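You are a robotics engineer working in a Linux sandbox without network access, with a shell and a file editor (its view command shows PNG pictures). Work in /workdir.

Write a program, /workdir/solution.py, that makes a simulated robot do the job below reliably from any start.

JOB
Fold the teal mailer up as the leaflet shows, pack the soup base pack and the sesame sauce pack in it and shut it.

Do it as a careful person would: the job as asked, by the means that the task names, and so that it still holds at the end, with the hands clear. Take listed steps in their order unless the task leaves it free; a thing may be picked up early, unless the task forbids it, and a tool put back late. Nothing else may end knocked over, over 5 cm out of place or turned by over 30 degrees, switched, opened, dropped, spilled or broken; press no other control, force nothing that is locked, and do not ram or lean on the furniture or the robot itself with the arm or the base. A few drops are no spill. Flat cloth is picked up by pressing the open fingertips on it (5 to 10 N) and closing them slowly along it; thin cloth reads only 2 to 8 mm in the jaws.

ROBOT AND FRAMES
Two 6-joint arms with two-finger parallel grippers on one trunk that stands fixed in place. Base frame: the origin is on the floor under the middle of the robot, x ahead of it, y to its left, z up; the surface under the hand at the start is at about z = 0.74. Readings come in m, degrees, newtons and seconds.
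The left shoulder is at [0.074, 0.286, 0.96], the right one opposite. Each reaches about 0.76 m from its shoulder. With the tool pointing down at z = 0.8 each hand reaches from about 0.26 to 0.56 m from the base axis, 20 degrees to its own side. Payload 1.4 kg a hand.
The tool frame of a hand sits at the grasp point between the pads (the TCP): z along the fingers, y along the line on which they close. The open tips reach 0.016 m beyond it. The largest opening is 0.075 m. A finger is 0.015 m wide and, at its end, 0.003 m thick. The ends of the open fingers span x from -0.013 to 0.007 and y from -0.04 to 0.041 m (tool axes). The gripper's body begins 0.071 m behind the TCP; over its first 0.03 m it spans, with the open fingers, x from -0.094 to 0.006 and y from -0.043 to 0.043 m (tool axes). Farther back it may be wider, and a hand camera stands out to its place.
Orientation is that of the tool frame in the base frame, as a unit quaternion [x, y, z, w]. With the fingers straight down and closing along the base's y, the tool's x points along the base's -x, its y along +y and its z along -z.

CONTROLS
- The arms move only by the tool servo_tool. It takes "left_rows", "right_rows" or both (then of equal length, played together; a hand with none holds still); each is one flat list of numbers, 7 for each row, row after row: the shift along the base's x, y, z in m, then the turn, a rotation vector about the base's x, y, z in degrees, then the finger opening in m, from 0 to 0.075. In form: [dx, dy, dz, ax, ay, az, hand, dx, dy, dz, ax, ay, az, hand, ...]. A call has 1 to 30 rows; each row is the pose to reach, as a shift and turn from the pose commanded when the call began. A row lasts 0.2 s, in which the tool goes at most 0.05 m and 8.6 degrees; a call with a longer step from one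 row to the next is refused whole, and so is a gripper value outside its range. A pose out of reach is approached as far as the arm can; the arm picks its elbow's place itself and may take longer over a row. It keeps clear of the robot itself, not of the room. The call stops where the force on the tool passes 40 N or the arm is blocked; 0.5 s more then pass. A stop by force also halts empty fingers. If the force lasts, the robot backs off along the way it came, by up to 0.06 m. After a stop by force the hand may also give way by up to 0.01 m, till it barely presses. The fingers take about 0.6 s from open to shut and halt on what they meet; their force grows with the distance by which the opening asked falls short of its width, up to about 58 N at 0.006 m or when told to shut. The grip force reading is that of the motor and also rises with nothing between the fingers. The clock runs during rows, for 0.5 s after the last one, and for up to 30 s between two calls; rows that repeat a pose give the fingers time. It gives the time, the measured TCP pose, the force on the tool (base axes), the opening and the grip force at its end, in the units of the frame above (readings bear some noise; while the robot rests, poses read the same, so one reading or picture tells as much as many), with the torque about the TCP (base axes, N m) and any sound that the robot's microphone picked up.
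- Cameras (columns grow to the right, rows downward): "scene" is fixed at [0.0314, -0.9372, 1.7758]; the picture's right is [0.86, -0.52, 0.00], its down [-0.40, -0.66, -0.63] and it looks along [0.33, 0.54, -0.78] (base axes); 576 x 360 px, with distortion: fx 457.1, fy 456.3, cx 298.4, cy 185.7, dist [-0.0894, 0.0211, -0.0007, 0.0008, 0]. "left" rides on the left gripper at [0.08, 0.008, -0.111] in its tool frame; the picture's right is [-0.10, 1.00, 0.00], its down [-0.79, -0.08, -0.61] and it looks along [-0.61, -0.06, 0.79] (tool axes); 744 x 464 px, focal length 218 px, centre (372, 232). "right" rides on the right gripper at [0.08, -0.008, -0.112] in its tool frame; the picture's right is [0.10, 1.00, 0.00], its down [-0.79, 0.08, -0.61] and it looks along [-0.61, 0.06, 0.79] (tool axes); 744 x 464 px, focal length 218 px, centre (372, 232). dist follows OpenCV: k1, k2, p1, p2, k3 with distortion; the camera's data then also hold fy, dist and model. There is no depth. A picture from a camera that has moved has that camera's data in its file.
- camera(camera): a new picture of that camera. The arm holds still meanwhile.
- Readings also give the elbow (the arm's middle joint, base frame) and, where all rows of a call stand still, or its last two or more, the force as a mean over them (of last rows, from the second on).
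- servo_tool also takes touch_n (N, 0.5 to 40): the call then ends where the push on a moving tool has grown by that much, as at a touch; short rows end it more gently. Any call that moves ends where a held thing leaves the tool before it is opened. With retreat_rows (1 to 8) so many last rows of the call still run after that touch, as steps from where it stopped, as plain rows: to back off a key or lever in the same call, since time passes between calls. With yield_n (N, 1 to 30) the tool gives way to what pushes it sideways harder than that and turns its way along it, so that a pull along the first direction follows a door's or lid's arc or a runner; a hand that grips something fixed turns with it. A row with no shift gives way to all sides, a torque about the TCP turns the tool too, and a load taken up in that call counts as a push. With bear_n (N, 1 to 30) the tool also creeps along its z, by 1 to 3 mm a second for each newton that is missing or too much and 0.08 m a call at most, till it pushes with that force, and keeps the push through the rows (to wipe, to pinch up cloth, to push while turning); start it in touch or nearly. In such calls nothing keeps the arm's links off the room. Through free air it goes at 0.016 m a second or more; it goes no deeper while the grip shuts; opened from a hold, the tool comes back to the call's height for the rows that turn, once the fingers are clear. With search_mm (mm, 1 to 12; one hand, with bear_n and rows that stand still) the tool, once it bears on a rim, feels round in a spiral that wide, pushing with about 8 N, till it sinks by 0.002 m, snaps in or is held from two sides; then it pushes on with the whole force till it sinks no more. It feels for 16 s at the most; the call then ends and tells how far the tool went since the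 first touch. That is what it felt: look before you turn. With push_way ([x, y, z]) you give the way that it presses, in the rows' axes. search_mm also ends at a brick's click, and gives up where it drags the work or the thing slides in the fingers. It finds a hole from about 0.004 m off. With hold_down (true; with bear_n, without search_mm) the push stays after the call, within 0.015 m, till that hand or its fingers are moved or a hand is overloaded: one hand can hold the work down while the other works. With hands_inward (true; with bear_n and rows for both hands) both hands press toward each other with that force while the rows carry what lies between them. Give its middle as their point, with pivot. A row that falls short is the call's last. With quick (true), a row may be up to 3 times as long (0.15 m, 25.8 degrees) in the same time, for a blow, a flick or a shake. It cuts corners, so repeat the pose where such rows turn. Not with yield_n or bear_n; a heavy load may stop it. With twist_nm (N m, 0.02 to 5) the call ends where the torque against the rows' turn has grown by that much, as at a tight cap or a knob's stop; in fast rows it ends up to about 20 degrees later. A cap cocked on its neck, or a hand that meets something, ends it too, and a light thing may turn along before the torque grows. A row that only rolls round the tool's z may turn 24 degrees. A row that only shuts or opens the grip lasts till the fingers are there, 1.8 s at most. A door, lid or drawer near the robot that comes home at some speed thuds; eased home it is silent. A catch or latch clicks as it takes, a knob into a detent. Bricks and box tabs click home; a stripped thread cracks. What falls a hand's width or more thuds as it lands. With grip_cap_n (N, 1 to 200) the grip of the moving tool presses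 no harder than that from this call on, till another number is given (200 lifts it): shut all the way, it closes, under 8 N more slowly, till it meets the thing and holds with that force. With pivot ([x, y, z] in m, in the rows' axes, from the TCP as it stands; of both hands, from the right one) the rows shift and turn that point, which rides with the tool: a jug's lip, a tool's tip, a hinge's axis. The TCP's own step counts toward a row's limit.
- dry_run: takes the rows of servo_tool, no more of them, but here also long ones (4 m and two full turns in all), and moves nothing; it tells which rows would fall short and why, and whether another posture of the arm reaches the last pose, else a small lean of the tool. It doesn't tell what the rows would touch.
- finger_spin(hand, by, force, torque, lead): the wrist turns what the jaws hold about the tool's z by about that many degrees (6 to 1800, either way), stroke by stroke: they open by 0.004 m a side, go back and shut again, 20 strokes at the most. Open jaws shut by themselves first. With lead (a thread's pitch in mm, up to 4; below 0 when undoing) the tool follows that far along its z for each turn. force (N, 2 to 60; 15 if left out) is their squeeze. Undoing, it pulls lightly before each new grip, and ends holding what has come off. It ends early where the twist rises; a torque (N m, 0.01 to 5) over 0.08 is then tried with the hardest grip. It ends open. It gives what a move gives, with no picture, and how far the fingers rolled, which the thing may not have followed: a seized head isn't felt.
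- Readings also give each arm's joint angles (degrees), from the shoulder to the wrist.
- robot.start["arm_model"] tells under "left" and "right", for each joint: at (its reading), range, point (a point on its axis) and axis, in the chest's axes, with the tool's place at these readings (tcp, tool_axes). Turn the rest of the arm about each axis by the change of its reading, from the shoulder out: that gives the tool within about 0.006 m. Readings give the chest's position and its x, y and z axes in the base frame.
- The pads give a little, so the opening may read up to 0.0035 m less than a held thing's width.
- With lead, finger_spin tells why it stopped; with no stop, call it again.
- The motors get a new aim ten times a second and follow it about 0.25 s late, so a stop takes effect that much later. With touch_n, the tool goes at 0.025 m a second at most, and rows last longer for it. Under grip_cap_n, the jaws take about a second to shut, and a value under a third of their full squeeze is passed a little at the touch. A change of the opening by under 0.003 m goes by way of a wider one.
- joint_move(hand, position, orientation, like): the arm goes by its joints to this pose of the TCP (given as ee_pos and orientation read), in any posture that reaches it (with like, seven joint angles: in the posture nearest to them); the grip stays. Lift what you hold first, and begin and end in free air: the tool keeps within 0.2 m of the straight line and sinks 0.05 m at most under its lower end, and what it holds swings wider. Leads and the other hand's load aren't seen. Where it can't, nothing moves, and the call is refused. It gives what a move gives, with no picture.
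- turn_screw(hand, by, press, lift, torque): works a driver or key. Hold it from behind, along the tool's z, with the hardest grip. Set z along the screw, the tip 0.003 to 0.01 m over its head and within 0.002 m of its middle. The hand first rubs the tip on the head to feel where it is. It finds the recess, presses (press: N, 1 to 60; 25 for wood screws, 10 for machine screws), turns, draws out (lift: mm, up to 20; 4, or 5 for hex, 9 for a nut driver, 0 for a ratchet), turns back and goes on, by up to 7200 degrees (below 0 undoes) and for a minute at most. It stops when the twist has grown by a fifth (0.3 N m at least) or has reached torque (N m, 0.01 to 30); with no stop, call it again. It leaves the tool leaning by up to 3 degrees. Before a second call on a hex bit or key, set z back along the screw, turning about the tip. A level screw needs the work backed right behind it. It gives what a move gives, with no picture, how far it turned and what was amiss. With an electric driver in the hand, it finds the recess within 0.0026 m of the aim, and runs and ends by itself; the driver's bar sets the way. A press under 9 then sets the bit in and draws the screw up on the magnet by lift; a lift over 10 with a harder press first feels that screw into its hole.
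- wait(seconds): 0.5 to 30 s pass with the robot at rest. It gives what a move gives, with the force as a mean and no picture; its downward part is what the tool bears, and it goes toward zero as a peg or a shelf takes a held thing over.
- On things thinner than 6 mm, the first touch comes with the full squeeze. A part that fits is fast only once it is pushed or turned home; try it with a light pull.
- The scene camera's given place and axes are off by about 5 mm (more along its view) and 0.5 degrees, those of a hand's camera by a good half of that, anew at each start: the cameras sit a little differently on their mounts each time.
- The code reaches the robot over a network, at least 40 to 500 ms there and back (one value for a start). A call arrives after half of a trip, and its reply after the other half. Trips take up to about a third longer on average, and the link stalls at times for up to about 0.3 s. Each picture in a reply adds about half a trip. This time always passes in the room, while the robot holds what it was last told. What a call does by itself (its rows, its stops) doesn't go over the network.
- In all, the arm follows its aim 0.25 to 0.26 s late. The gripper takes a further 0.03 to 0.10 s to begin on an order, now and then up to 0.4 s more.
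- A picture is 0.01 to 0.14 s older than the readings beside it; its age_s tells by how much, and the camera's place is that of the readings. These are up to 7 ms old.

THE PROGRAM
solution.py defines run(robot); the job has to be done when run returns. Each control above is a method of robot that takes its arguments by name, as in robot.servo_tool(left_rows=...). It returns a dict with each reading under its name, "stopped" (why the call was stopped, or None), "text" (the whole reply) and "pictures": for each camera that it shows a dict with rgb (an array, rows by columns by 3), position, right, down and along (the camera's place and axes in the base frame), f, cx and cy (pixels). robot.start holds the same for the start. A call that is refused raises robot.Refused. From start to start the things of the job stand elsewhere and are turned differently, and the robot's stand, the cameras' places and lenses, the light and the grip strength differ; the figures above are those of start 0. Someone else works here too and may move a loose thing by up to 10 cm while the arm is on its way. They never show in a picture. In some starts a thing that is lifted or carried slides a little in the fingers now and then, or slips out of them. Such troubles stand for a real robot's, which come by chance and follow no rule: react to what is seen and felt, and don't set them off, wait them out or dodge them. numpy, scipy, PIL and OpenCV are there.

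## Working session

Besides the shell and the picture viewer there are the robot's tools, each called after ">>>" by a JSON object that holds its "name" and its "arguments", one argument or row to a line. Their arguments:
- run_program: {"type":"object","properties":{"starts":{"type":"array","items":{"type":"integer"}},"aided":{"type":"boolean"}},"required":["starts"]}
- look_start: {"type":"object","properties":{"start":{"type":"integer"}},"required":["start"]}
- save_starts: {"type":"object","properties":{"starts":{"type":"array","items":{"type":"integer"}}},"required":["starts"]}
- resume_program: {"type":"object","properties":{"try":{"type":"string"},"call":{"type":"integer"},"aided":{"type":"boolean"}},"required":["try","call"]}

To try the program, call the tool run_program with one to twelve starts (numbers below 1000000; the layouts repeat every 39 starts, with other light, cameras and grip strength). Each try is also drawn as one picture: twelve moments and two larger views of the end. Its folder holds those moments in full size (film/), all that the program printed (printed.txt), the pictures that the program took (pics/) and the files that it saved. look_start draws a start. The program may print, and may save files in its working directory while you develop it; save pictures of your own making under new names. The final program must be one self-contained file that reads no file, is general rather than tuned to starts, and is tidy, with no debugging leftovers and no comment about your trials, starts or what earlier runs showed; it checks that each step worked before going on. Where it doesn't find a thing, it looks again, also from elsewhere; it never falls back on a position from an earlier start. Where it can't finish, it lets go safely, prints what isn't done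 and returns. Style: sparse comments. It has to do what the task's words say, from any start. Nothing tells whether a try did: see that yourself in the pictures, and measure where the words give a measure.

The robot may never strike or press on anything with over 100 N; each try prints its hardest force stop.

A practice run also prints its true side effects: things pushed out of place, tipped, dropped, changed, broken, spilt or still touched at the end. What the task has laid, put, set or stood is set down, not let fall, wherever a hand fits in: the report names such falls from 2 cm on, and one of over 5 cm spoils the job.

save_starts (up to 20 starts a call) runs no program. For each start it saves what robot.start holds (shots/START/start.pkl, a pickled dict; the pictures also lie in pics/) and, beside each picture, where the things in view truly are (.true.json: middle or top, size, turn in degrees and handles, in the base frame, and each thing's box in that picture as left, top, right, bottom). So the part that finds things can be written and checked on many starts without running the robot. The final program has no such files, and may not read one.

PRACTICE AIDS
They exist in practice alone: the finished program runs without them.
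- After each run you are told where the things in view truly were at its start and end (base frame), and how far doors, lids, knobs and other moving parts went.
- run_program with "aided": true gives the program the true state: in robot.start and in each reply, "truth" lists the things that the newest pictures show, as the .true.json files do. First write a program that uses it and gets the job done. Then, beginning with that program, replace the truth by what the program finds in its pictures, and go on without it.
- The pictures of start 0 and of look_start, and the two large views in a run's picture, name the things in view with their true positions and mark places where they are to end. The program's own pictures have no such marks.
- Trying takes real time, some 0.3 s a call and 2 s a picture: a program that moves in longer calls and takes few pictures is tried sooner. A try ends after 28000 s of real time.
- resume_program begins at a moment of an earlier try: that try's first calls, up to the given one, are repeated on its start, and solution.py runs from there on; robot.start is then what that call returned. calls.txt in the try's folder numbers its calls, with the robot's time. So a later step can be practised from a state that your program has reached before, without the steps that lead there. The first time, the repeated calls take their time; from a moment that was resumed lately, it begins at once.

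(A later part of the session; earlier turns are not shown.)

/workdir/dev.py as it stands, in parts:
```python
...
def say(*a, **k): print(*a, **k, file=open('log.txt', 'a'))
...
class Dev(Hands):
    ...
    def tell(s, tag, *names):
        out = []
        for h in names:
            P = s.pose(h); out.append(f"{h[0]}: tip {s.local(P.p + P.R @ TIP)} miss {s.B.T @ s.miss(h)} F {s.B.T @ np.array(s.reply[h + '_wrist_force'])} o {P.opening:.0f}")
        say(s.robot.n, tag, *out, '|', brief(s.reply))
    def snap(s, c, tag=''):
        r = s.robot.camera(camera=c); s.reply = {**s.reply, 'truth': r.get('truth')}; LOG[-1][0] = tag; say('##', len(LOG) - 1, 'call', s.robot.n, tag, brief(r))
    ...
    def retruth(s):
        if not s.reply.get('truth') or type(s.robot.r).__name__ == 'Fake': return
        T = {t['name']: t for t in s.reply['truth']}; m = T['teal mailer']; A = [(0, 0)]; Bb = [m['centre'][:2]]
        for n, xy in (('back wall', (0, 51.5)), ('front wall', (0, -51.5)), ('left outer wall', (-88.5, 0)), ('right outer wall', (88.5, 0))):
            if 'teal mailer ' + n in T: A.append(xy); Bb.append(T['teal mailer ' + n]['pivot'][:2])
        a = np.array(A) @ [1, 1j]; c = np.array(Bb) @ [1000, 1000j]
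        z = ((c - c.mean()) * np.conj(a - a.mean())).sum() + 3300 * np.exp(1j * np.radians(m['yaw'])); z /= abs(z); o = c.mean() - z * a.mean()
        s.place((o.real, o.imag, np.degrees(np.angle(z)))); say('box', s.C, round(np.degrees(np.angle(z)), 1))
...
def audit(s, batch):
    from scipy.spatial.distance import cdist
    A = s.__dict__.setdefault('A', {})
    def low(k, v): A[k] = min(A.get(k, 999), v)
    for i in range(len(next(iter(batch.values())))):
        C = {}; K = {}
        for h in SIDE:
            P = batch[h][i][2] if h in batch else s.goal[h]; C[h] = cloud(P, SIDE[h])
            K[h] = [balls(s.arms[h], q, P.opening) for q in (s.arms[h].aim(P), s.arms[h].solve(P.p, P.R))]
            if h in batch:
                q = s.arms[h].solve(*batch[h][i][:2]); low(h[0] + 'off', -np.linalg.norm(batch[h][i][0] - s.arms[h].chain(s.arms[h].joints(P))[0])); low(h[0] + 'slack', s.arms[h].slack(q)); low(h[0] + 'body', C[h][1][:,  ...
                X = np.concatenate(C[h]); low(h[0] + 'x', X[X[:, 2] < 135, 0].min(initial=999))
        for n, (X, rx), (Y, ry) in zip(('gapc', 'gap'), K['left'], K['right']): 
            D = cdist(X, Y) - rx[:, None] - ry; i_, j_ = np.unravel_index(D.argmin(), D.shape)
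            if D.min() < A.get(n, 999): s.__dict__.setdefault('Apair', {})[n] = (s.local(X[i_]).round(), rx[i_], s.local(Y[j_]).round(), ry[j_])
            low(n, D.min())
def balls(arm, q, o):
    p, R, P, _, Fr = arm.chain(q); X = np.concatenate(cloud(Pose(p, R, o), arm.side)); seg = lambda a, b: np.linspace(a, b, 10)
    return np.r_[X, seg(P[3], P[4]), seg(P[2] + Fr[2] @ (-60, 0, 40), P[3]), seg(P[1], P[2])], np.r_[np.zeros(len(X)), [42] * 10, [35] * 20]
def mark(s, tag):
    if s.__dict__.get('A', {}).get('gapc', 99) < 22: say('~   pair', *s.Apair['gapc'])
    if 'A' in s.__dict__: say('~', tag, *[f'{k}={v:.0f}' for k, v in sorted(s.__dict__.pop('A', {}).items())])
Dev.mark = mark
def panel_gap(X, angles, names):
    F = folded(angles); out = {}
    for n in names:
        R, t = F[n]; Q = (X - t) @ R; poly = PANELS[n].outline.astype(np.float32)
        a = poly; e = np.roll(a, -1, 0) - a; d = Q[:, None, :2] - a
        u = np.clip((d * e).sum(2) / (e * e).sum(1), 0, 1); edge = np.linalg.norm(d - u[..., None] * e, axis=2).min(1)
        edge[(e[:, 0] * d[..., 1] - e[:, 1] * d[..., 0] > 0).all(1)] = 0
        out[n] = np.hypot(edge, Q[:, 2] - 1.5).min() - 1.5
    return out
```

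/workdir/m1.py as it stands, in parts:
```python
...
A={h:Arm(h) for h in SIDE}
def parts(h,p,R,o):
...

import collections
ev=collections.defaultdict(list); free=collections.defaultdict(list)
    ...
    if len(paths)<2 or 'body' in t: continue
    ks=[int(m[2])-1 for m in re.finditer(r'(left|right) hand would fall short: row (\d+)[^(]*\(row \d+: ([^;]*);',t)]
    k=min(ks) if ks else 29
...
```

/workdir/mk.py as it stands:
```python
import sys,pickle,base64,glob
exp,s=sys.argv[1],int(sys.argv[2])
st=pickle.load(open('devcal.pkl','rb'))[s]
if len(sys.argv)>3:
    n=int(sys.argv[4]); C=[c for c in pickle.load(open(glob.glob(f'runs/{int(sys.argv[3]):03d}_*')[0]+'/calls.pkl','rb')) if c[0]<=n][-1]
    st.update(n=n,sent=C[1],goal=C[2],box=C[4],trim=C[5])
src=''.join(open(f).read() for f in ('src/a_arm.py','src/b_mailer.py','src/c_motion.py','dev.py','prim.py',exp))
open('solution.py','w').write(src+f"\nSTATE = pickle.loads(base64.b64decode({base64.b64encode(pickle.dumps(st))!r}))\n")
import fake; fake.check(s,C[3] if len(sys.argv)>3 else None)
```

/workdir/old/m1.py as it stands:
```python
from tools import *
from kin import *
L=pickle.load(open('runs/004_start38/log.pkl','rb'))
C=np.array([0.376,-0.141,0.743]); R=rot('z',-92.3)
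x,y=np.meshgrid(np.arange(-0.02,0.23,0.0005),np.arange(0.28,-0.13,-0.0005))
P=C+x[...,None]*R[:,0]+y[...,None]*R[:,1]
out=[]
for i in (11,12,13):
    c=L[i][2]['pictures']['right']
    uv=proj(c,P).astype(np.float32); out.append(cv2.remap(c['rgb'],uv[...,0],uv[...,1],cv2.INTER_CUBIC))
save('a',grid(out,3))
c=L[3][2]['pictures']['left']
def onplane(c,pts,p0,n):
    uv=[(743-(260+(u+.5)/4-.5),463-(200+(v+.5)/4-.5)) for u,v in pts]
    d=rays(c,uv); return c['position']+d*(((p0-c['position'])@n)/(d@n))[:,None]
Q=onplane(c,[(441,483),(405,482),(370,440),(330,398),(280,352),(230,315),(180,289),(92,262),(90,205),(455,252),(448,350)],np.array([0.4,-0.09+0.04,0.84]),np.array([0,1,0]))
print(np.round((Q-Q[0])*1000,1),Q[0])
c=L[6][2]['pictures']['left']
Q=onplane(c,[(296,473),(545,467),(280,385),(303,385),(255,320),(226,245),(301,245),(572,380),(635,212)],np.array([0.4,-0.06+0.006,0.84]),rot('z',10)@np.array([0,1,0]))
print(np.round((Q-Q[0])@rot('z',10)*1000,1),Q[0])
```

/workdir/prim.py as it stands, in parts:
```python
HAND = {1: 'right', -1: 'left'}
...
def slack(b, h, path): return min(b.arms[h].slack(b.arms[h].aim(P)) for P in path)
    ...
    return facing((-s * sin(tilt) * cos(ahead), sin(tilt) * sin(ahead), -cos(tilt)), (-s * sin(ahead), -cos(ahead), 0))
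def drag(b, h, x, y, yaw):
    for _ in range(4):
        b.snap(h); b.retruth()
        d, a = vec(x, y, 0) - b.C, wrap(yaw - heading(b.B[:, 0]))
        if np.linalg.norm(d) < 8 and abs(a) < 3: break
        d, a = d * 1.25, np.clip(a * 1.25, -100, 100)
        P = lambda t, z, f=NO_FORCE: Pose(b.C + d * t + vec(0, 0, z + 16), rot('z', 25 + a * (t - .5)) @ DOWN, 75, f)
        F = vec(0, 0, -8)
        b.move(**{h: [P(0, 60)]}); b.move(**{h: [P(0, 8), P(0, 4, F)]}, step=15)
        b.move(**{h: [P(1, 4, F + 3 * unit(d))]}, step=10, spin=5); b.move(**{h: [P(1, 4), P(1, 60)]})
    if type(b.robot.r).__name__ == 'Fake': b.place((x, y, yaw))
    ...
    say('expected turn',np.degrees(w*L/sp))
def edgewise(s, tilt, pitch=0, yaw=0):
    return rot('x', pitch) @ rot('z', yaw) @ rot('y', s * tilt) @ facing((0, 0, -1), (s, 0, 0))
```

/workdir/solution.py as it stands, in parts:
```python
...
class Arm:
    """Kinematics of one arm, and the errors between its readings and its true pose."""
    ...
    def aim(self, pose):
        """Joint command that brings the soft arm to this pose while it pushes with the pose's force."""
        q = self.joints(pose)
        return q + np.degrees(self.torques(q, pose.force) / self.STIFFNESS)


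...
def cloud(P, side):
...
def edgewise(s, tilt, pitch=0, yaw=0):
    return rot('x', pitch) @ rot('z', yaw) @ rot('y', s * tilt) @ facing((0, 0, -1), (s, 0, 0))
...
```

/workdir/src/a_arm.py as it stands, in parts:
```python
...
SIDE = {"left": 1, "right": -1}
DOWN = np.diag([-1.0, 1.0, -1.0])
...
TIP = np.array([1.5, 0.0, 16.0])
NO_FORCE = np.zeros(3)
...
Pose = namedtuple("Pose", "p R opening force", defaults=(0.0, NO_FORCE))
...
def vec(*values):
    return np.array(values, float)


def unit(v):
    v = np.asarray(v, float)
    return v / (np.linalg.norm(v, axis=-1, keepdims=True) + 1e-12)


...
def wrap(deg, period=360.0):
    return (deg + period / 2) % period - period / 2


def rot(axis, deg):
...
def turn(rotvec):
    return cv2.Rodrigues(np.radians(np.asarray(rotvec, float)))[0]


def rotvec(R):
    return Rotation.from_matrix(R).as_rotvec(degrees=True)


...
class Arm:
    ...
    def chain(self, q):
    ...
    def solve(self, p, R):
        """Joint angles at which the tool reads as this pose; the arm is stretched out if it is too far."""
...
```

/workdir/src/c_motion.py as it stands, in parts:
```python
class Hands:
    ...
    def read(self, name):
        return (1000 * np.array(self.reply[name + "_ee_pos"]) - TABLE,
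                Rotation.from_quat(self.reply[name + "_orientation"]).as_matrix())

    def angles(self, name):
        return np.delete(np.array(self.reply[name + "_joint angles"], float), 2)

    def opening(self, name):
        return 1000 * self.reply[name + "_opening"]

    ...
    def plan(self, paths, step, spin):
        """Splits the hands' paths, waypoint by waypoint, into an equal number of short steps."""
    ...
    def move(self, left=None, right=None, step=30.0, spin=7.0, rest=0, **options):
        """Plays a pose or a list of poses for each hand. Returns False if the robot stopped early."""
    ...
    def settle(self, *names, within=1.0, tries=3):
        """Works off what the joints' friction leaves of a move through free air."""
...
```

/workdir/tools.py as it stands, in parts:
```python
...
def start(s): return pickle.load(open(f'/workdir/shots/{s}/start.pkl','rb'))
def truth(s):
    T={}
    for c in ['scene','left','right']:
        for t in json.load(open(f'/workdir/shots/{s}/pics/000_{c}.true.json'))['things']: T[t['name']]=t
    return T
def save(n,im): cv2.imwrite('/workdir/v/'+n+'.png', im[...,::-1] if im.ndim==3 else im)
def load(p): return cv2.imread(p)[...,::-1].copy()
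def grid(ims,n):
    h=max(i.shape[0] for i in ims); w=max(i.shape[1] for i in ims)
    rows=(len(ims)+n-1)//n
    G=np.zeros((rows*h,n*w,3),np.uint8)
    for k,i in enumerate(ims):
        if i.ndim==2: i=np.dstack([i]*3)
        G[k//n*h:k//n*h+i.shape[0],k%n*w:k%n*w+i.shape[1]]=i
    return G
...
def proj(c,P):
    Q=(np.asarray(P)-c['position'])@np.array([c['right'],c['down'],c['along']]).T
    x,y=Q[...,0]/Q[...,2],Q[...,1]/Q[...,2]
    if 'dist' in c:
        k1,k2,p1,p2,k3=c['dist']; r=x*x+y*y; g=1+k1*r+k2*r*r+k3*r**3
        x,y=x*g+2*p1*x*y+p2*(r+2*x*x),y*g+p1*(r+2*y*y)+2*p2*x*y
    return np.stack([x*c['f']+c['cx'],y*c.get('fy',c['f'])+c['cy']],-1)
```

```bash
cd /workdir; cat > e8.py <<'E'
def main(b):
    if type(b.robot.r).__name__ == 'Fake': return
    rng=np.random.default_rng(1); out=[]
    for still,mv in (('right','left'),('left','right')):
      s=SIDE[still]
      for R0 in (rot('z',s*-90)@DOWN, rot('x',-20*s)@rot('z',s*-100)@DOWN, rot('z',10*s)@DOWN):
        b.move(**{mv:Pose(vec(300,-s*330,250),DOWN,0)}); b.move(**{still:Pose(vec(390,0,130),R0,0)})
        arm=b.arms[mv]; p0,Rc=b.sent[mv]; qs=b.angles(still); X,rx=balls(b.arms[still],qs,0); n=0
        from scipy.spatial.distance import cdist
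        while n<55:
            R=turn((*rng.normal(0,20,2),0))@rot('z',s*rng.uniform(-40,140))@DOWN; p=vec(390,0,130)+rng.uniform(-1,1,3)*(220,180,110); o=rng.choice((0,70))
            def gap(p):
                q=arm.solve(p,R); Y,ry=balls(arm,q,o); return (cdist(X,Y)-rx[:,None]-ry).min() if arm.slack(q)>4 and Y[:-20,0].min()>200 else -99
            g=gap(p)
            if not 5<g<20: continue
            d=unit([gap(p+e*3)-g for e in np.eye(3)])
            if gap(p+d*87)<65: continue
            P=[p+d*3*k for k in range(29,-1,-1)]
            r=b.robot.dry_run(**{mv+'_rows':[float(x) for q in P for x in (*(q-p0)/1000,*rotvec(R@Rc.T),o/1000)]})
            out.append((still,qs,P,R,o,r['text'])); n+=1
    pickle.dump(out,open('dry.pkl','wb'))
E
python3 mk.py e8.py 38
```

```text
fake ok
```

>>> {"name": "run_program", "arguments": {
  "starts": [38],
  "aided": true
}}

```text
start 38: the program ran to its end; ended at 91 s after 342 calls; force stops 0; side effects: none; picture: runs/040_start38/film.png
truly, at the start (base frame, m): teal mailer middle [0.376, -0.141, 0.741], turned -92.0 degrees; soup base pack middle [0.367, 0.159, 0.748], turned 19.0 degrees; teal mailer inside top [0.38, -0.141, 0.743], turned -92.0 degrees; sesame sauce pack middle [0.517, 0.159, 0.748], turned 48.0 degrees; teal mailer right front ear middle [0.292, -0.245, 0.741], turned to -0.0 degrees (shut 90.0, open 0.0); teal mailer right outer wall middle [0.371, -0.259, 0.741], turned to -0.0 degrees (shut 90.0, open 0.0); teal mailer front wall middle [0.295, -0.137, 0.741], turned to 0.0 degrees (shut 90.0, open 0.0); teal mailer right wall top middle [0.37, -0.291, 0.741], turned to -0.0 degrees (shut 90.0, open 0.0); teal mailer right inner wall middle [0.368, -0.323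, 0.741], turned to -0.0 degrees (shut 90.0, open 0.0); teal mailer right back ear middle [0.451, -0.251, 0.741], turned to 0.0 degrees (shut 90.0, open 0.0); teal mailer back wall middle [0.457, -0.144, 0.741], turned to -0.0 degrees (shut 90.0, open 0.0); teal mailer left front ear middle [0.301, -0.03, 0.741], turned to -0.0 degrees (shut 90.0, open 0.0); teal mailer left outer wall middle [0.381, -0.023, 0.741], turned to -0.0 degrees (shut 90.0, open 0.0); teal mailer right lid wing middle [0.532, -0.246, 0.741], turned to 0.0 degrees (shut 90.0, open 0.0); teal mailer left back ear middle [0.46, -0.036, 0.741], turned to 0.0 degrees (shut 90.0, open 0.0); teal mailer lid middle [0.536, -0.147, 0.741], turned to -0.0 degrees (shut 90.0, open 0.0)
truly, at the end (base frame, m): teal mailer middle [0.376, -0.141, 0.741], turned -92.0 degrees; soup base pack middle [0.367, 0.159, 0.748], turned 19.0 degrees; teal mailer inside top [0.38, -0.141, 0.743], turned -92.0 degrees; sesame sauce pack middle [0.517, 0.159, 0.748], turned 48.0 degrees; teal mailer left wall top middle [0.382, 0.01, 0.741], turned to -0.0 degrees (shut 90.0, open 0.0); teal mailer left outer wall middle [0.381, -0.023, 0.741], turned to -0.0 degrees (shut 90.0, open 0.0); teal mailer left inner wall middle [0.383, 0.042, 0.741], turned to -0.0 degrees (shut 90.0, open 0.0); teal mailer left back ear middle [0.46, -0.036, 0.741], turned to 0.0 degrees (shut 90.0, open 0.0); teal mailer left front ear middle [0.301, -0.03, 0.741], turned to -0.0 degrees (shut 90.0, open 0.0); teal mailer back wall middle [0.457, -0.144, 0.741], turned to -0.0 degrees (shut 90.0, open 0.0); teal mailer left lid wing middle [0.54, -0.049, 0.741], turned to 0.0 degrees (shut 90.0, open 0.0); teal mailer front wall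 middle [0.295, -0.137, 0.741], turned to 0.0 degrees (shut 90.0, open 0.0); teal mailer lid middle [0.536, -0.147, 0.741], turned to -0.0 degrees (shut 90.0, open 0.0); teal mailer right inner wall middle [0.368, -0.323, 0.741], turned to -0.0 degrees (shut 90.0, open 0.0); teal mailer right wall top middle [0.37, -0.291, 0.741], turned to -0.0 degrees (shut 90.0, open 0.0); teal mailer right front ear middle [0.292, -0.245, 0.741], turned to -0.0 degrees (shut 90.0, open 0.0)
truly, parts that move: teal mailer right front ear turns from 90 (shut) to 0 (open) degrees: -0 at the start, -0 to -0 on the way, -0 at the end; teal mailer right outer wall turns from 90 (shut) to 0 (open) degrees: -0 at the start, -0 to -0 on the way, -0 at the end; teal mailer front wall turns from 90 (shut) to 0 (open) degrees: 0 at the start, 0 to 0 on the way, 0 at the end; teal mailer right wall top turns from 90 (shut) to 0 (open) degrees: -0 at the start, -0 to -0 on the way, -0 at the end; teal mailer right inner wall turns from 90 (shut) to 0 (open) degrees: -0 at the start, -0 to -0 on the way, -0 at the end; teal mailer right back ear turns from 90 (shut) to 0 (open) degrees: 0 at the start, 0 to 0 on the way, 0 at the end; teal mailer back wall turns from 90 (shut) to 0 (open) degrees: -0 at the start, -0 to -0 on the way, -0 at the end; teal mailer left front ear turns from 90 (shut) to 0 (open) degrees: -0 at the start, -0 to -0 on the way, -0 at the end
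```

```bash
cd /workdir; cat > m2.py <<'E'
import glob,collections
s=open('m1.py').read(); exec(s[:s.index('import collections')])
out=pickle.load(open(sorted(glob.glob('runs/*/dry.pkl'))[-1],'rb'))
ev=collections.defaultdict(list); free=collections.defaultdict(list); H=[]
for still,qs,P,R,o,t in out:
    mv='left' if still=='right' else 'right'
    m=re.search(r'would fall short: row (\d+)[^(]*\(row \d+: ([^;]*);',t)
    if m and 'other arm' not in m[2]: continue
    k=int(m[1])-1 if m else 29
    X=parts(still,*A[still].chain(qs)[:2],0); Y=parts(mv,P[k],R,o)
    d=min((round(cdist(X[a],Y[c]).min()),*sorted((a,c))) for a in X for c in Y)
    (ev if m else free)[d[1:]].append(d[0]); H.append((still,qs,mv,A[mv].solve(P[k],R),o,bool(m),k))
for k in sorted(set(ev)|set(free)): print(k,'hit',sorted(ev[k])[::-1][:22],'free',sorted(free[k])[:8])
print(len(H),sum(h[5] for h in H)); pickle.dump(H,open('hits.pkl','wb'))
E
python3 m2.py
```

```text
('brk', 'fing') hit [56, 32] free [14, 19, 20, 21, 32, 33, 35, 40]
('brk', 'rail') hit [88, 62, 50, 43] free [16, 28, 32, 34, 39]
('cam', 'fing') hit [64] free [33, 39, 44, 49]
('cam', 'rail') hit [] free [35, 39, 45, 46, 46, 51, 59]
('fing', 'fing') hit [51, 50, 49, 35, 33, 23, 11] free [5, 6, 7, 8, 9, 9, 11, 14]
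('fing', 'motor') hit [60] free [50, 52, 54]
('fing', 'rail') hit [81, 80, 73, 69, 69, 68, 67, 65, 64, 64, 62, 61, 58, 58, 57, 55, 53, 52, 52, 52, 52, 51] free [5, 6, 7, 7, 7, 7, 7, 7]
('fing', 'wrist') hit [] free [61]
('fore', 'rail') hit [86] free []
('motor', 'rail') hit [68, 64, 62, 57] free [49, 56, 57, 57, 59]
('rail', 'rail') hit [115, 113, 98, 82, 82, 81, 81, 80, 74, 74, 74, 73, 71, 67, 66, 63, 62, 61, 58, 58, 57, 54] free [8, 8, 10, 11, 11, 11, 11, 12]
('rail', 'wrist') hit [95, 87, 78, 73, 73, 73, 68, 49] free [52, 57, 61, 61]
330 163
```

```bash
cd /workdir; cat > m3.py <<'E'
import pickle,runpy,collections
globals().update(runpy.run_path('solution.py'))
from scipy.spatial.distance import cdist
from scipy.optimize import least_squares
H=pickle.load(open('hits.pkl','rb')); A={h:Arm(h) for h in SIDE}
print(np.bincount([h[6] for h in H if h[5]]), collections.Counter((h[4],h[5]) for h in H))
D=[]
for still,qs,mv,q,o,hit,k in H:
    if hit and k==0: continue
    X,rx=balls(A[still],qs,0); Y,ry=balls(A[mv],q,o)
    D.append((X,rx,Y,ry,A[still].chain(qs),A[mv].chain(q),(cdist(X,Y)-rx[:,None]-ry).min(),hit))
hit=np.array([d[7] for d in D]); g0=np.array([d[6] for d in D]); print('hit gaps',np.percentile(g0[hit],(0,10,30,50,70,90,100)))
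X=np.array([d[0] for d in D]); Y=np.array([d[2] for d in D]); rx=D[0][1]
def frame(c,k): return (c[0],c[1]) if k==6 else (c[2][k],c[4][k])
for k in (6,4,3,2,1):
    F=[[np.array([frame(d[i],k)[j] for d in D]) for j in (0,1)] for i in (4,5)]
    def res(x):
        a=F[0][0]+F[0][1]@x[:3]; b=F[1][0]+F[1][1]@x[:3]
        g=np.min([g0-4,(np.linalg.norm(Y-a[:,None],axis=2)-rx).min(1)-x[3],(np.linalg.norm(X-b[:,None],axis=2)-rx).min(1)-x[3],np.linalg.norm(a-b,axis=1)-2*x[3]],0)
        return np.where(hit,g,np.minimum(g,0))
    rng=np.random.default_rng(0)
    R=sorted((least_squares(res,np.r_[rng.normal(0,90,3)+(0,0,-80*(k==6)),30],loss='soft_l1',f_scale=4,max_nfev=30) for _ in range(14)),key=lambda r:r.cost)
    print(k,[(round(r.cost),r.x) for r in R[:3]])
E
python3 m3.py
```

```text
[ 1  0  0  0  0  0  0  0  0  0  0  2  3  6  3  7  5  6 12 11 11 13 12 14  8 15 10  5 10  9] Counter({(np.int64(70), False): 96, (np.int64(0), True): 84, (np.int64(70), True): 79, (np.int64(0), False): 71})
hit gaps [ 3.8 14.1 23.6 30.8 36.9 45.3 54.8]
6 [(7272, array([-107.9,  -62.8, -155.8,   17.2])), (7272, array([-107.7,  -62.8, -155.7,   17.3])), (7272, array([-107.7,  -62.8, -155.8,   17.3]))]
4 [(2046, array([69.9,  0.1, -5. , 32.7])), (2046, array([69.9,  0.1, -5. , 32.7])), (2046, array([69.8,  0.3, -4.8, 32.8]))]
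3 [(2033, array([ 71.3,   0.1, -81.9,  31.7])), (2033, array([ 71.3,   0.1, -81.9,  31.7])), (2038, array([ 70.3,   0.3, -79.5,  32.4]))]
2 [(10009, array([  54.4, -133.1,  263.2,   11. ])), (14568, array([ 11.3, -11.9,  57.6,  30. ])), (14568, array([  9.4, -48.2,  32.5,  30. ]))]
1 [(14568, array([ 11.3, -11.9,  57.6,  30. ])), (14568, array([  9.4, -48.2,  32.5,  30. ])), (14568, array([117.4,  85.2, -63.3,  30. ]))]
```

```bash
cd /workdir; python3 - <<'E'
s=open('m3.py').read(); exec(s[:s.index('for k in (6,4')])
F=[[np.array([frame(d[i],3)[j] for d in D]) for j in (0,1)] for i in (4,5)]
def res(x):
    S=x.reshape(-1,4); G=[g0-4]; a=[F[0][0]+F[0][1]@s[:3] for s in S]; b=[F[1][0]+F[1][1]@s[:3] for s in S]
    for i,s in enumerate(S):
        G+=[(np.linalg.norm(Y-a[i][:,None],axis=2)-rx).min(1)-s[3]-4,(np.linalg.norm(X-b[i][:,None],axis=2)-rx).min(1)-s[3]-4]+[np.linalg.norm(a[i]-b[j],axis=1)-s[3]-t[3]-4 for j,t in enumerate(S)]
    g=np.min(G,0); return np.where(hit,g,np.minimum(g,0))
for x in ([70,0,-80,30,40,0,-30,30],[70,0,-90,25,70,0,-50,25,30,0,-10,30]):
    r=least_squares(res,np.array(x,float),loss='soft_l1',f_scale=4,max_nfev=40); print(r.cost,r.x,np.percentile(r.fun[hit],(0,10,50,90,97,100)))
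E
```

```text
[ 1  0  0  0  0  0  0  0  0  0  0  2  3  6  3  7  5  6 12 11 11 13 12 14  8 15 10  5 10  9] Counter({(np.int64(70), False): 96, (np.int64(0), True): 84, (np.int64(70), True): 79, (np.int64(0), False): 71})
hit gaps [ 3.8 14.1 23.6 30.8 36.9 45.3 54.8]
1556.0013092849804 [ 71.5  -0.1 -85.8  26.6  65.9  -0.2 -50.5  25. ] [-17.6  -6.7   0.4   5.3   7.9  10.9]
1270.6394408449617 [ 67.   -0.3 -83.3  27.5  61.8   0.4 -49.4  27.7   2.1  -0.4  -6.1  49.7] [-16.4  -6.8   0.1   4.6   6.8   8.8]
```

```bash
cd /workdir; python3 - <<'E'
s=open('dev.py').read()
s=s.replace("""    return np.r_[X, seg(P[3], P[4]), seg(P[2] + Fr[2] @ (-60, 0, 40), P[3]), seg(P[1], P[2])], np.r_[np.zeros(len(X)), [42] * 10, [35] * 20]""",
"""    Wr = P[3] + vec((67, 0, -83), (62, 0, -50), (0, 0, -6), (0, 0, -74)) @ Fr[3].T
    return np.r_[X, Wr, seg(P[2] + Fr[2] @ (-60, 0, 40), P[3]), seg(P[1], P[2])], np.r_[np.zeros(len(X)), 28, 28, 50, 42, [35] * 20]""")
s=s.replace("X = np.concatenate(C[h]); low(h[0] + 'x', X[X[:, 2] < 135, 0].min(initial=999))","""
                for X, r in K[h]: low(h[0] + 'x', (X[:, 0] - r)[X[:, 2] - r < 135].min(initial=999))
                X, r = K[h][1]; low(h[0] + 'body', (X[:, 2] - r)[r > 0].min())
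                for k, v in panel_gap((X - s.C) @ s.B, getattr(s, 'folds', {}), getattr(s, 'watch', ()), r).items():
                    if v < 15: low(h[0] + ':' + k, v)""")
s=s.replace("def panel_gap(X, angles, names):","def panel_gap(X, angles, names, r=0):").replace("out[n] = np.hypot(edge, Q[:, 2] - 1.5).min() - 1.5","out[n] = (np.hypot(edge, Q[:, 2] - 1.5) - r).min() - 1.5")
s=s.replace("get('gapc', 99) < 22","get('gapc', 99) < 15")
open('dev.py','w').write(s)
E
cat > src/e_room.py <<'E'


class Floorplan:
    """Maps of the table, indexed by points given as complex numbers x + iy."""

    CELL, ORIGIN, SHAPE = 5.0, complex(0, -800), (200, 280)

    def __init__(self, table, clutter):
        self.on_table, self.clear = self.distance(~table), self.distance(clutter)

    @classmethod
    def cells(cls):
        i, j = np.indices(cls.SHAPE)
        return cls.ORIGIN + cls.CELL * (i + 1j * j)

    @classmethod
    def distance(cls, mask):
        return cls.CELL * np.minimum(cv2.distanceTransform((~mask).astype(np.uint8), cv2.DIST_L2, 5), 1000)

    @classmethod
    def cover(cls, polygons):
        mask = np.zeros(cls.SHAPE, np.uint8)
        for polygon in polygons:
            z = (np.asarray(polygon) - cls.ORIGIN) / cls.CELL
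            cv2.fillPoly(mask, [np.c_[z.imag, z.real].round().astype(np.int32)], 1)
        return mask > 0

    @classmethod
    def read(cls, grid, z):
        z = (np.asarray(z) - cls.ORIGIN) / cls.CELL + (0.5 + 0.5j)
        return grid[np.clip(z.real.astype(int), 0, cls.SHAPE[0] - 1), np.clip(z.imag.astype(int), 0, cls.SHAPE[1] - 1)]


def spin(deg):
    return np.exp(1j * np.radians(deg))


def reach(z):
    """Distance of table points from the seat of the nearer arm."""
    return np.hypot(z.real - 60, np.abs(z.imag) - 300)


class Shoves:
    """Plans how a fingertip on the table slides the flat blank about by pushing square against its edges."""

    HUB, GYRATION, FINGER, RUN_UP = 45j, 135.0, 5.0, 17.0
    RIGHT_EDGES = ((192 + 47j, 1j), (192 - 47j, -1j), (209.7 + 34j, 1), (209.7 - 30j, 1), (24 - 109.7j, -1j),
                   (75 - 109.7j, -1j), (5 + 261.5j, 1j), (38 + 261.5j, 1j), (72.4 + 228j, 1), (126.2 + 170j, 1),
                   (131.6 - 78j, 1), (131.6 + 78j, 1))
    RIGHT_HULL = (210 + 46j, 210, 210 - 46j, 170 - 50j, 132 - 92j, 107 - 107j, 40 - 110j, 170 + 50j, 132 + 92j,
                  126 + 153j, 126 + 185j, 70 + 248j, 51 + 262j, 15 + 262j)

    def __init__(self, plan, packs=()):
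        edges = [*self.RIGHT_EDGES, *((-np.conj(p), -np.conj(n)) for p, n in self.RIGHT_EDGES)]
        self.moves = [self.slide(p, n, length) for p, n in edges for length in (10, 22, 45, 80, 130)]
        self.hull = np.r_[self.RIGHT_HULL, -np.conj(self.RIGHT_HULL)]
        cells, from_packs = plan.cells(), plan.distance(plan.cover(packs))
        self.room = np.minimum(plan.clear, from_packs) - 12
        self.room = np.minimum(self.room, cells.real - 130)
        self.footing = plan.on_table - 50
        self.finger_fits = ((plan.on_table > 12) & (plan.clear > 55) & (from_packs > 25) & (cells.real > 215)
                            & (reach(cells) < 540) & (reach(cells) > 190))

    @classmethod
    def slide(cls, point, normal, length):
        """The blank's shift and turn, and the finger's track, in five stages of one push (box frame)."""
        arm = point - cls.HUB
        rate = (np.conj(arm) * -normal).imag / cls.GYRATION ** 2
        turns = np.exp(1j * rate * np.linspace(0, length, 5) / abs(1j * rate * arm - normal))
        shifts = cls.HUB * (1 - turns) - normal * (turns - 1) / (1j * rate)
        return shifts, turns, np.r_[point + cls.RUN_UP * normal, shifts + turns * (point + cls.FINGER * normal)]

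    def margin(self, z, e):
        room = Floorplan.read(self.room, z[..., None] + e[..., None] * self.hull).min(-1)
        return np.minimum(room, Floorplan.read(self.footing, z + e * self.HUB))

    @staticmethod
    def error(z, e, goal):
        return np.hypot(np.abs(z - goal[0]) / 14, np.angle(e / goal[1], deg=True) / 5)

    def search(self, start, goal, width=250):
        """A short list of (place, turn, move) that brings the blank from start to goal, or as near as found."""
        shifts, turns, tracks = map(np.array, zip(*self.moves))
        z, e, routes = np.array([start[0]]), np.array([start[1]]), [[]]
        best = float(self.error(*start, goal)), []
        while best[0] > 0.7 and routes and len(routes[0]) < 16:
            fits = Floorplan.read(self.finger_fits, z[:, None, None] + e[:, None, None] * tracks).all(-1)
            i, k = np.nonzero(fits)
            zs, es = z[i, None] + e[i, None] * shifts[k, 1:], e[i, None] * turns[k, 1:]
            free = self.margin(zs, es).min(-1) >= np.minimum(self.margin(z, e), 0)[i]
            i, k, zs, es = i[free], k[free], zs[free, -1], es[free, -1]
            errors = self.error(zs, es, goal)
            order = np.argsort(errors)
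            kind = np.round(zs / 20) + 1000 * np.round(np.angle(es, deg=True) / 8)
            keep = order[np.sort(np.unique(kind[order], return_index=True)[1])[:width]]
            routes = [routes[i[n]] + [(z[i[n]], e[i[n]], self.moves[k[n]])] for n in keep]
            z, e = zs[keep], es[keep]
            if routes and errors[keep[0]] < best[0] - 0.2:
                best = errors[keep[0]], routes[0]
        return best[1]
E
cat top.py tools.py | head -60
```

```text
from tools import *
ims=[]
X,Y=np.meshgrid(np.arange(0.9,0.05,-0.005),np.arange(0.45,-0.75,-0.005),indexing='ij')
for s in range(39):
    c=start(s)['pictures']['scene']
    uv=proj(c,np.stack([X,Y,0*X+0.74],-1)).astype(np.float32)
    im=cv2.remap(c['rgb'],uv[...,0],uv[...,1],cv2.INTER_LINEAR)
    im=np.clip(im*(110/np.median(c['rgb'])),0,255).astype(np.uint8)
    px=lambda x,y:(int((0.45-y)/0.005),int((0.9-x)/0.005))
    cv2.circle(im,px(0.37,-0.12),2,(255,0,0),-1); cv2.circle(im,px(0.37,-0.12),43,(255,0,0),1)
    ims.append(lab(im,s))
save('a',grid(ims,7))
import pickle, json, numpy as np, cv2
def start(s): return pickle.load(open(f'/workdir/shots/{s}/start.pkl','rb'))
def truth(s):
    T={}
    for c in ['scene','left','right']:
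        for t in json.load(open(f'/workdir/shots/{s}/pics/000_{c}.true.json'))['things']: T[t['name']]=t
    return T
def save(n,im): cv2.imwrite('/workdir/v/'+n+'.png', im[...,::-1] if im.ndim==3 else im)
def load(p): return cv2.imread(p)[...,::-1].copy()
def grid(ims,n):
    h=max(i.shape[0] for i in ims); w=max(i.shape[1] for i in ims)
    rows=(len(ims)+n-1)//n
    G=np.zeros((rows*h,n*w,3),np.uint8)
    for k,i in enumerate(ims):
        if i.ndim==2: i=np.dstack([i]*3)
        G[k//n*h:k//n*h+i.shape[0],k%n*w:k%n*w+i.shape[1]]=i
    return G
def lab(im,t):
    im=np.ascontiguousarray(im); cv2.putText(im,str(t),(4,16),0,0.55,(255,255,0),1,cv2.LINE_AA); return im
def rays(c, uv):
    uv=np.asarray(uv,float).reshape(-1,1,2)
    K=np.array([[c['f'],0,c['cx']],[0,c.get('fy',c['f']),c['cy']],[0,0,1]])
    n=cv2.undistortPoints(uv,K,np.array(c.get('dist',np.zeros(5)),float)).reshape(-1,2)
    return n[:,:1]*np.array(c['right'])+n[:,1:]*np.array(c['down'])+np.array(c['along'])
def hit(c,uv,z):
    d=rays(c,uv); return np.array(c['position'])+d*((z-c['position'][2])/d[:,2:])
def tri(obs):
    A=0;b=0
    for c,uv in obs:
        d=rays(c,uv)[0]; d/=np.linalg.norm(d); M=np.eye(3)-np.outer(d,d); A=A+M; b=b+M@c['position']
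    return np.linalg.solve(A,b)
def proj(c,P):
    Q=(np.asarray(P)-c['position'])@np.array([c['right'],c['down'],c['along']]).T
    x,y=Q[...,0]/Q[...,2],Q[...,1]/Q[...,2]
    if 'dist' in c:
        k1,k2,p1,p2,k3=c['dist']; r=x*x+y*y; g=1+k1*r+k2*r*r+k3*r**3
        x,y=x*g+2*p1*x*y+p2*(r+2*x*x),y*g+p1*(r+2*y*y)+2*p2*x*y
    return np.stack([x*c['f']+c['cx'],y*c.get('fy',c['f'])+c['cy']],-1)
```

```bash
cd /workdir; python3 - <<'E'
from tools import *
R=[]
for s in range(39):
    T=truth(s)
    for n in ('soup base pack','sesame sauce pack'):
        if n in T: x,y,_=T[n]['centre']; R.append((round(1000*np.hypot(x-.06,abs(y)-.3)),s,x,y))
R.sort(); print(R[:4],R[-8:],len(R),min(r[2] for r in R))
s=open('prim.py').read()
s=s[:s.index('def drag')]+s[s.index('def edgewise'):]
s+='''
def fake(b): return type(b.robot.r).__name__ == 'Fake'
def park(b, h, z=190):
    s = SIDE[h]; b.move(**{h: Pose(vec(290, 290 * s, z), rot('z', -60 * s) @ DOWN, b.goal[h].opening)})
def upright(h, z):
    d = z - complex(60, 300 * SIDE[h]); lean = np.interp(abs(d), (400, 550), (0, 24))
    return rot('z', np.angle(d, deg=True)) @ rot('y', -lean) @ rot('z', -90 * SIDE[h]) @ DOWN
def tip_at(z, height, R, o=0, force=NO_FORCE): return Pose(vec(z.real, z.imag, height) - R @ TIP, R, o, vec(*force))
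def shove(b, z, e, move):
    track = z + e * move[2]; h = 'left' if track.imag.mean() > 0 else 'right'
    park(b, HAND[SIDE[h]])
    A = lambda z, hh, f=NO_FORCE: tip_at(z, hh, upright(h, z), force=f)
    b.move(**{h: [A(track[0], 60)]}); b.move(**{h: [A(track[0], 6), A(track[0], 0, (0, 0, -2))]}, step=15)
    v = np.gradient(track); v *= 1.5 / abs(v)
    b.move(**{h: [A(p, 0, (f.real, f.imag, -2)) for p, f in zip(track[1:], v[1:])]}, step=8)
    b.move(**{h: [A(track[-1] - 3 * v[-1], 1), A(track[-1] - 3 * v[-1], 60)]})
def packs(b):
    T = {t['name']: t for t in b.reply['truth']}
    return [(complex(*T[n]['centre'][:2]) * 1000, T[n]['yaw']) for n in ('soup base pack', 'sesame sauce pack') if n in T]
def rect(z, yaw): return z + spin(yaw) * np.array([45 + 26j, -45 + 26j, -45 - 26j, 45 - 26j])
def carry(b, h, a, c):
    def R(z, yaw):
        rad = np.angle(z - complex(60, 300 * SIDE[h]), deg=True); return rot('z', rad + wrap(yaw - rad, 180)) @ rot('y', -5) @ DOWN
    A = lambda p, hh, o: tip_at(p[0], hh, R(*p), o)
    b.move(**{h: [A(a, 60, 75)]}); b.move(**{h: A(a, 5, 75)}, step=15); b.settle(h)
    b.move(**{h: A(a, 5, 0)}, rest=5, grip_cap_n=12); say('grip', b.opening(h), b.reply[h + '_wrist_force'])
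    b.move(**{h: [A(a, 50, 0), A(c, 50, 0)]}); b.tell('carried', h); b.move(**{h: A(c, 5, 0)}, step=10); b.move(**{h: A(c, 5, 75)}, rest=3, grip_cap_n=200); b.move(**{h: A(c, 60, 75)})
'''
open('prim.py','w').write(s)
s=open('mk.py').read().replace("'src/c_motion.py',","'src/c_motion.py','src/e_room.py',"); open('mk.py','w').write(s)
E
cat > e8.py <<'E'
def main(b):
    Z=Floorplan.cells(); plan=Floorplan((Z.real>252)&(Z.imag<215),(Z.real>700)|(Z.imag<-480))
    goal=(complex(370,-40),spin(-135))
    if fake(b):
        import time; t=time.time()
        for z,e,m in Shoves(plan).search((complex(376,-141),spin(-92)),goal): say('~',np.round(z),np.angle(e,deg=True).round(),np.round(m[2][[1,-1]]))
        say('~',time.time()-t)
    P=[(complex(367,159),19),(complex(517,159),48)]
    park(b,'right'); park(b,'left'); b.snap('scene'); b.snap('left')
E
python3 mk.py e8.py 38; python3 - <<'E'
import os; os.chdir('/workdir')
from tools import *
X,Y=np.meshgrid(np.arange(0.9,0.1,-0.002),np.arange(0.45,-0.75,-0.002),indexing='ij')
c=start(38)['pictures']['scene']; uv=proj(c,np.stack([X,Y,0*X+0.74],-1)).astype(np.float32)
im=cv2.remap(c['rgb'],uv[...,0],uv[...,1],cv2.INTER_LINEAR); im[::50]=255; im[:,25::50]=255; im[:,225]=(255,0,0); im[250]=(255,0,0); save('a',im)
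E
```

```text
[(205, 26, 0.205, 0.155), (206, 17, 0.252, 0.226), (231, 33, 0.263, 0.189), (243, 37, 0.248, 0.146)] [(569, 27, 0.55, 0.011), (572, 28, 0.585, 0.073), (585, 30, 0.579, -0.03), (602, 21, 0.596, 0.026), (609, 15, 0.653, 0.161), (611, 36, 0.597, -0.008), (621, 14, 0.649, 0.102), (694, 19, 0.688, 0.005)] 78 0.205
~ (376-141j) -92.0 [215.-30.j 144.-68.j]
~ (384-81j) -104.0 [-75.-115.j -84. -95.j]
~ (400-83j) -108.0 [192.+52.j 166.-74.j]
~ 0.10606551170349121
fake ok
```

View /workdir/v/a.png

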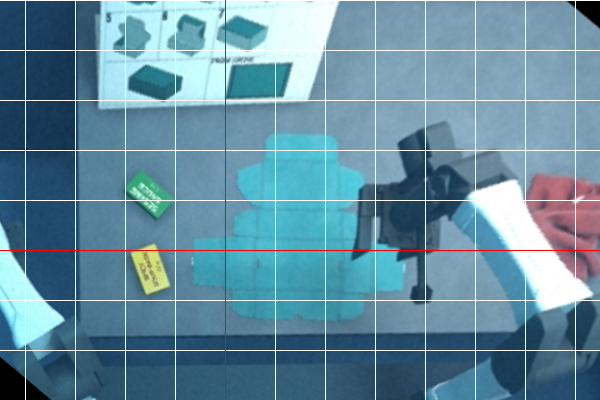

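```bash
cd /workdir; cat > e8.py <<'E'
def main(b):
    Z=Floorplan.cells(); plan=Floorplan((Z.real>230)&(Z.imag<290),(Z.real>680)|(Z.imag<-580))
    goal=(complex(370,-40),spin(-135))
    Q=[(complex(300,252),0),(complex(490,252),0)]
    park(b,'right')
    for a,c in zip([(complex(367,159),19),(complex(517,159),48)],Q): carry(b,'left',a,c)
    S=Shoves(plan,[rect(*q) for q in Q]); b.mark('packs')
    for k in range(1 if fake(b) else 9):
        r=S.search((complex(*b.C[:2]),complex(*b.B[:2,0])),goal)
        if not r: break
        z,e,m=r[0]; say(len(r),'expect',np.round(z+e*m[0][-1]),np.angle(e*m[1][-1],deg=True).round())
        shove(b,*r[0]); b.snap('scene'); b.retruth()
    b.mark('shove'); park(b,'left'); park(b,'right'); b.snap('scene')
E
python3 mk.py e8.py 38
```

```text
~ packs gap=288 gapc=285 lbody=80 lcam=111 loff=-0 lslack=18 lx=180 rbody=185 rcam=290 roff=-0 rslack=17 rx=999
~ shove gap=357 gapc=359 lbody=148 lcam=180 loff=-0 lslack=25 lx=331 rbody=76 rcam=116 roff=-10 rslack=25 rx=320
fake ok
```

>>> {"name": "run_program", "arguments": {
  "starts": [38],
  "aided": true
}}

```text
start 38: the program ran to its end; ended at 109 s after 75 calls; force stops 0; side effects: none; picture: runs/041_start38/film.png
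truly, at the start (base frame, m): teal mailer middle [0.376, -0.141, 0.741], turned -92.0 degrees; soup base pack middle [0.367, 0.159, 0.748], turned 19.0 degrees; teal mailer inside top [0.38, -0.141, 0.743], turned -92.0 degrees; sesame sauce pack middle [0.517, 0.159, 0.748], turned 48.0 degrees; teal mailer right front ear middle [0.292, -0.245, 0.741], turned to -0.0 degrees (shut 90.0, open 0.0); teal mailer right outer wall middle [0.371, -0.259, 0.741], turned to -0.0 degrees (shut 90.0, open 0.0); teal mailer front wall middle [0.295, -0.137, 0.741], turned to 0.0 degrees (shut 90.0, open 0.0); teal mailer right wall top middle [0.37, -0.291, 0.741], turned to -0.0 degrees (shut 90.0, open 0.0); teal mailer right inner wall middle [0.368, -0.323, 0.741], turned to -0.0 degrees (shut 90.0, open 0.0); teal mailer right back ear middle [0.451, -0.251, 0.741], turned to 0.0 degrees (shut 90.0, open 0.0); teal mailer back wall middle [0.457, -0.144, 0.741], turned to -0.0 degrees (shut 90.0, open 0.0); teal mailer left front ear middle [0.301, -0.03, 0.741], turned to -0.0 degrees (shut 90.0, open 0.0); teal mailer left outer wall middle [0.381, -0.023, 0.741], turned to -0.0 degrees (shut 90.0, open 0.0); teal mailer right lid wing middle [0.532, -0.246, 0.741], turned to 0.0 degrees (shut 90.0, open 0.0); teal mailer left back ear middle [0.46, -0.036, 0.741], turned to 0.0 degrees (shut 90.0, open 0.0); teal mailer lid middle [0.536, -0.147, 0.741], turned to -0.0 degrees (shut 90.0, open 0.0)
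truly, at the end (base frame, m): teal mailer middle [0.365, -0.036, 0.742], turned -132.0 degrees; soup base pack middle [0.299, 0.255, 0.748], turned 0.0 degrees; teal mailer inside top [0.368, -0.039, 0.743], turned -132.0 degrees; sesame sauce pack middle [0.492, 0.253, 0.748], turned -1.0 degrees; teal mailer right inner wall middle [0.243, -0.172, 0.742], turned to 0.0 degrees (shut 90.0, open 0.0); teal mailer right back ear middle [0.352, -0.169, 0.742], turned to 0.0 degrees (shut 90.0, open 0.0); teal mailer right wall top middle [0.264, -0.148, 0.742], turned to -0.0 degrees (shut 90.0, open 0.0); teal mailer right lid wing middle [0.418, -0.217, 0.742], turned to 0.0 degrees (shut 90.0, open 0.0); teal mailer right outer wall middle [0.286, -0.124, 0.742], turned to 0.0 degrees (shut 90.0, open 0.0); teal mailer left front ear middle [0.379, 0.097, 0.742], turned to 0.0 degrees (shut 90.0, open 0.0); teal mailer right front ear middle [0.234, -0.063, 0.742], turned to 0.0 degrees (shut 90.0, open 0.0); teal mailer back wall middle [0.426, -0.091, 0.742], turned to -0.0 degrees (shut 90.0, open 0.0); teal mailer lid middle [0.484, -0.144, 0.742], turned to 0.0 degrees (shut 90.0, open 0.0); teal mailer tuck flap middle [0.54, -0.195, 0.742], turned to 0.0 degrees (shut 90.0, open 0.0); teal mailer left inner wall middle [0.488, 0.099, 0.742], turned to 0.0 degrees (shut 90.0, open 0.0); teal mailer front wall middle [0.306, 0.018, 0.742], turned to 0.0 degrees (shut 90.0, open 0.0)
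truly, parts that move: teal mailer right front ear turns from 90 (shut) to 0 (open) degrees: -0 at the start, -0 to -0 on the way, 0 at the end; teal mailer right outer wall turns from 90 (shut) to 0 (open) degrees: -0 at the start, -0 to -0 on the way, 0 at the end; teal mailer front wall turns from 90 (shut) to 0 (open) degrees: 0 at the start, 0 to 0 on the way, 0 at the end; teal mailer right wall top turns from 90 (shut) to 0 (open) degrees: -0 at the start, -0 to -0 on the way, -0 at the end; teal mailer right inner wall turns from 90 (shut) to 0 (open) degrees: -0 at the start, -0 to -0 on the way, 0 at the end; teal mailer right back ear turns from 90 (shut) to 0 (open) degrees: 0 at the start, 0 to 0 on the way, 0 at the end; teal mailer back wall turns from 90 (shut) to 0 (open) degrees: -0 at the start, -0.1 to -0 on the way, -0 at the end; teal mailer left front ear turns from 90 (shut) to 0 (open) degrees: -0 at the start, -0 to -0 on the way, 0 at the end
```

```bash
cd /workdir; ./ll
```

```text
grip 51.6 [-0.5, -0.2, 0.3]
6 carried l: tip [-391.1 -91.7 46. ] miss [-0.7 -3.4 -4. ] F [1.3 3.8 -2.7] o 52 | box=[376,-141,741],-92,0
grip 51.9 [0.7, -1.1, -0.9]
15 carried l: tip [-396.4 100.3 44.4] miss [-0. -1.4 -5.6] F [0.7 2.7 -1. ] o 52 | box=[376,-141,741],-92,0
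3 expect (380-60j) -95.0
## 0 call 24 box=[379,-57,742],-94,0
box [378.9 -56.9 0. ] -94.4
2 expect (344-25j) -120.0
## 1 call 30 box=[345,-24,742],-121,0
box [344.8 -23.7 0. ] -120.6
2 expect (372-30j) -136.0
## 2 call 36 box=[358,-33,742],-128,0
box [358.3 -33.1 0. ] -128.3
1 expect (373-38j) -137.0
## 3 call 42 box=[363,-36,742],-131,0
box [363.2 -35.9 0. ] -131.0
1 expect (371-38j) -135.0
## 4 call 48 box=[365,-36,742],-132,0
box [365.4 -36.4 0. ] -132.1
1 expect (371-40j) -134.0
## 5 call 54 box=[365,-36,742],-132,0
box [365.4 -36.4 0. ] -132.1
1 expect (371-40j) -134.0
## 6 call 60 box=[365,-36,742],-132,0
box [365.4 -36.4 0. ] -132.1
1 expect (371-40j) -134.0
## 7 call 66 box=[365,-36,742],-132,0
box [365.4 -36.4 0. ] -132.1
1 expect (371-40j) -134.0
## 8 call 72 box=[365,-36,742],-132,0
box [365.4 -36.4 0. ] -132.1
## 9 call 75 box=[365,-36,742],-132,0
```

```bash
cd /workdir; cat > m4.py <<'E'
import runpy
globals().update(runpy.run_path('solution.py'))
a=Arm('left')
for C in ((330,-30),(365,-30),(400,-30)):
  for yaw in (-135,-110,-100,-90,-80):
    B=rot('z',yaw); out=[]
    for tilt in (10,20,30,40):
        R=B@edgewise(-1,tilt,-52); tip=vec(*C,0)+B@vec(-60,-51.5+23,21)
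        q=a.aim(Pose(tip-R@TIP,R,0,vec(0,0,-3))); out.append((round(a.slack(q)),round(cloud(Pose(tip-R@TIP,R,0),1)[1][:,2].min()),round(cloud(Pose(tip-R@TIP,R,0),1)[2][:,2].min())))
    print(C,yaw,out)
E
python3 m4.py
```

```text
(330, -30) -135 [(-33, 31, 56), (-33, 29, 42), (-34, 25, 26), (-36, 20, 9)]
(330, -30) -110 [(-29, 31, 56), (-28, 29, 42), (-27, 25, 26), (-20, 20, 9)]
(330, -30) -100 [(-27, 31, 56), (-22, 29, 42), (-7, 25, 26), (3, 20, 9)]
(330, -30) -90 [(-14, 31, 56), (0, 29, 42), (11, 25, 26), (23, 20, 9)]
(330, -30) -80 [(2, 31, 56), (16, 29, 42), (30, 25, 26), (29, 20, 9)]
(365, -30) -135 [(-33, 31, 56), (-34, 29, 42), (-35, 25, 26), (-36, 20, 9)]
(365, -30) -110 [(-30, 31, 56), (-29, 29, 42), (-28, 25, 26), (-28, 20, 9)]
(365, -30) -100 [(-27, 31, 56), (-26, 29, 42), (-24, 25, 26), (-13, 20, 9)]
(365, -30) -90 [(-24, 31, 56), (-21, 29, 42), (-1, 25, 26), (12, 20, 9)]
(365, -30) -80 [(-17, 31, 56), (5, 29, 42), (20, 25, 26), (30, 20, 9)]
(400, -30) -135 [(-33, 31, 56), (-34, 29, 42), (-36, 25, 26), (-37, 20, 9)]
(400, -30) -110 [(-31, 31, 56), (-30, 29, 42), (-29, 25, 26), (-29, 20, 9)]
(400, -30) -100 [(-28, 31, 56), (-27, 29, 42), (-25, 25, 26), (-23, 20, 9)]
(400, -30) -90 [(-25, 31, 56), (-22, 29, 42), (-19, 25, 26), (-3, 20, 9)]
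(400, -30) -80 [(-21, 31, 56), (-16, 29, 42), (7, 25, 26), (25, 20, 9)]
```

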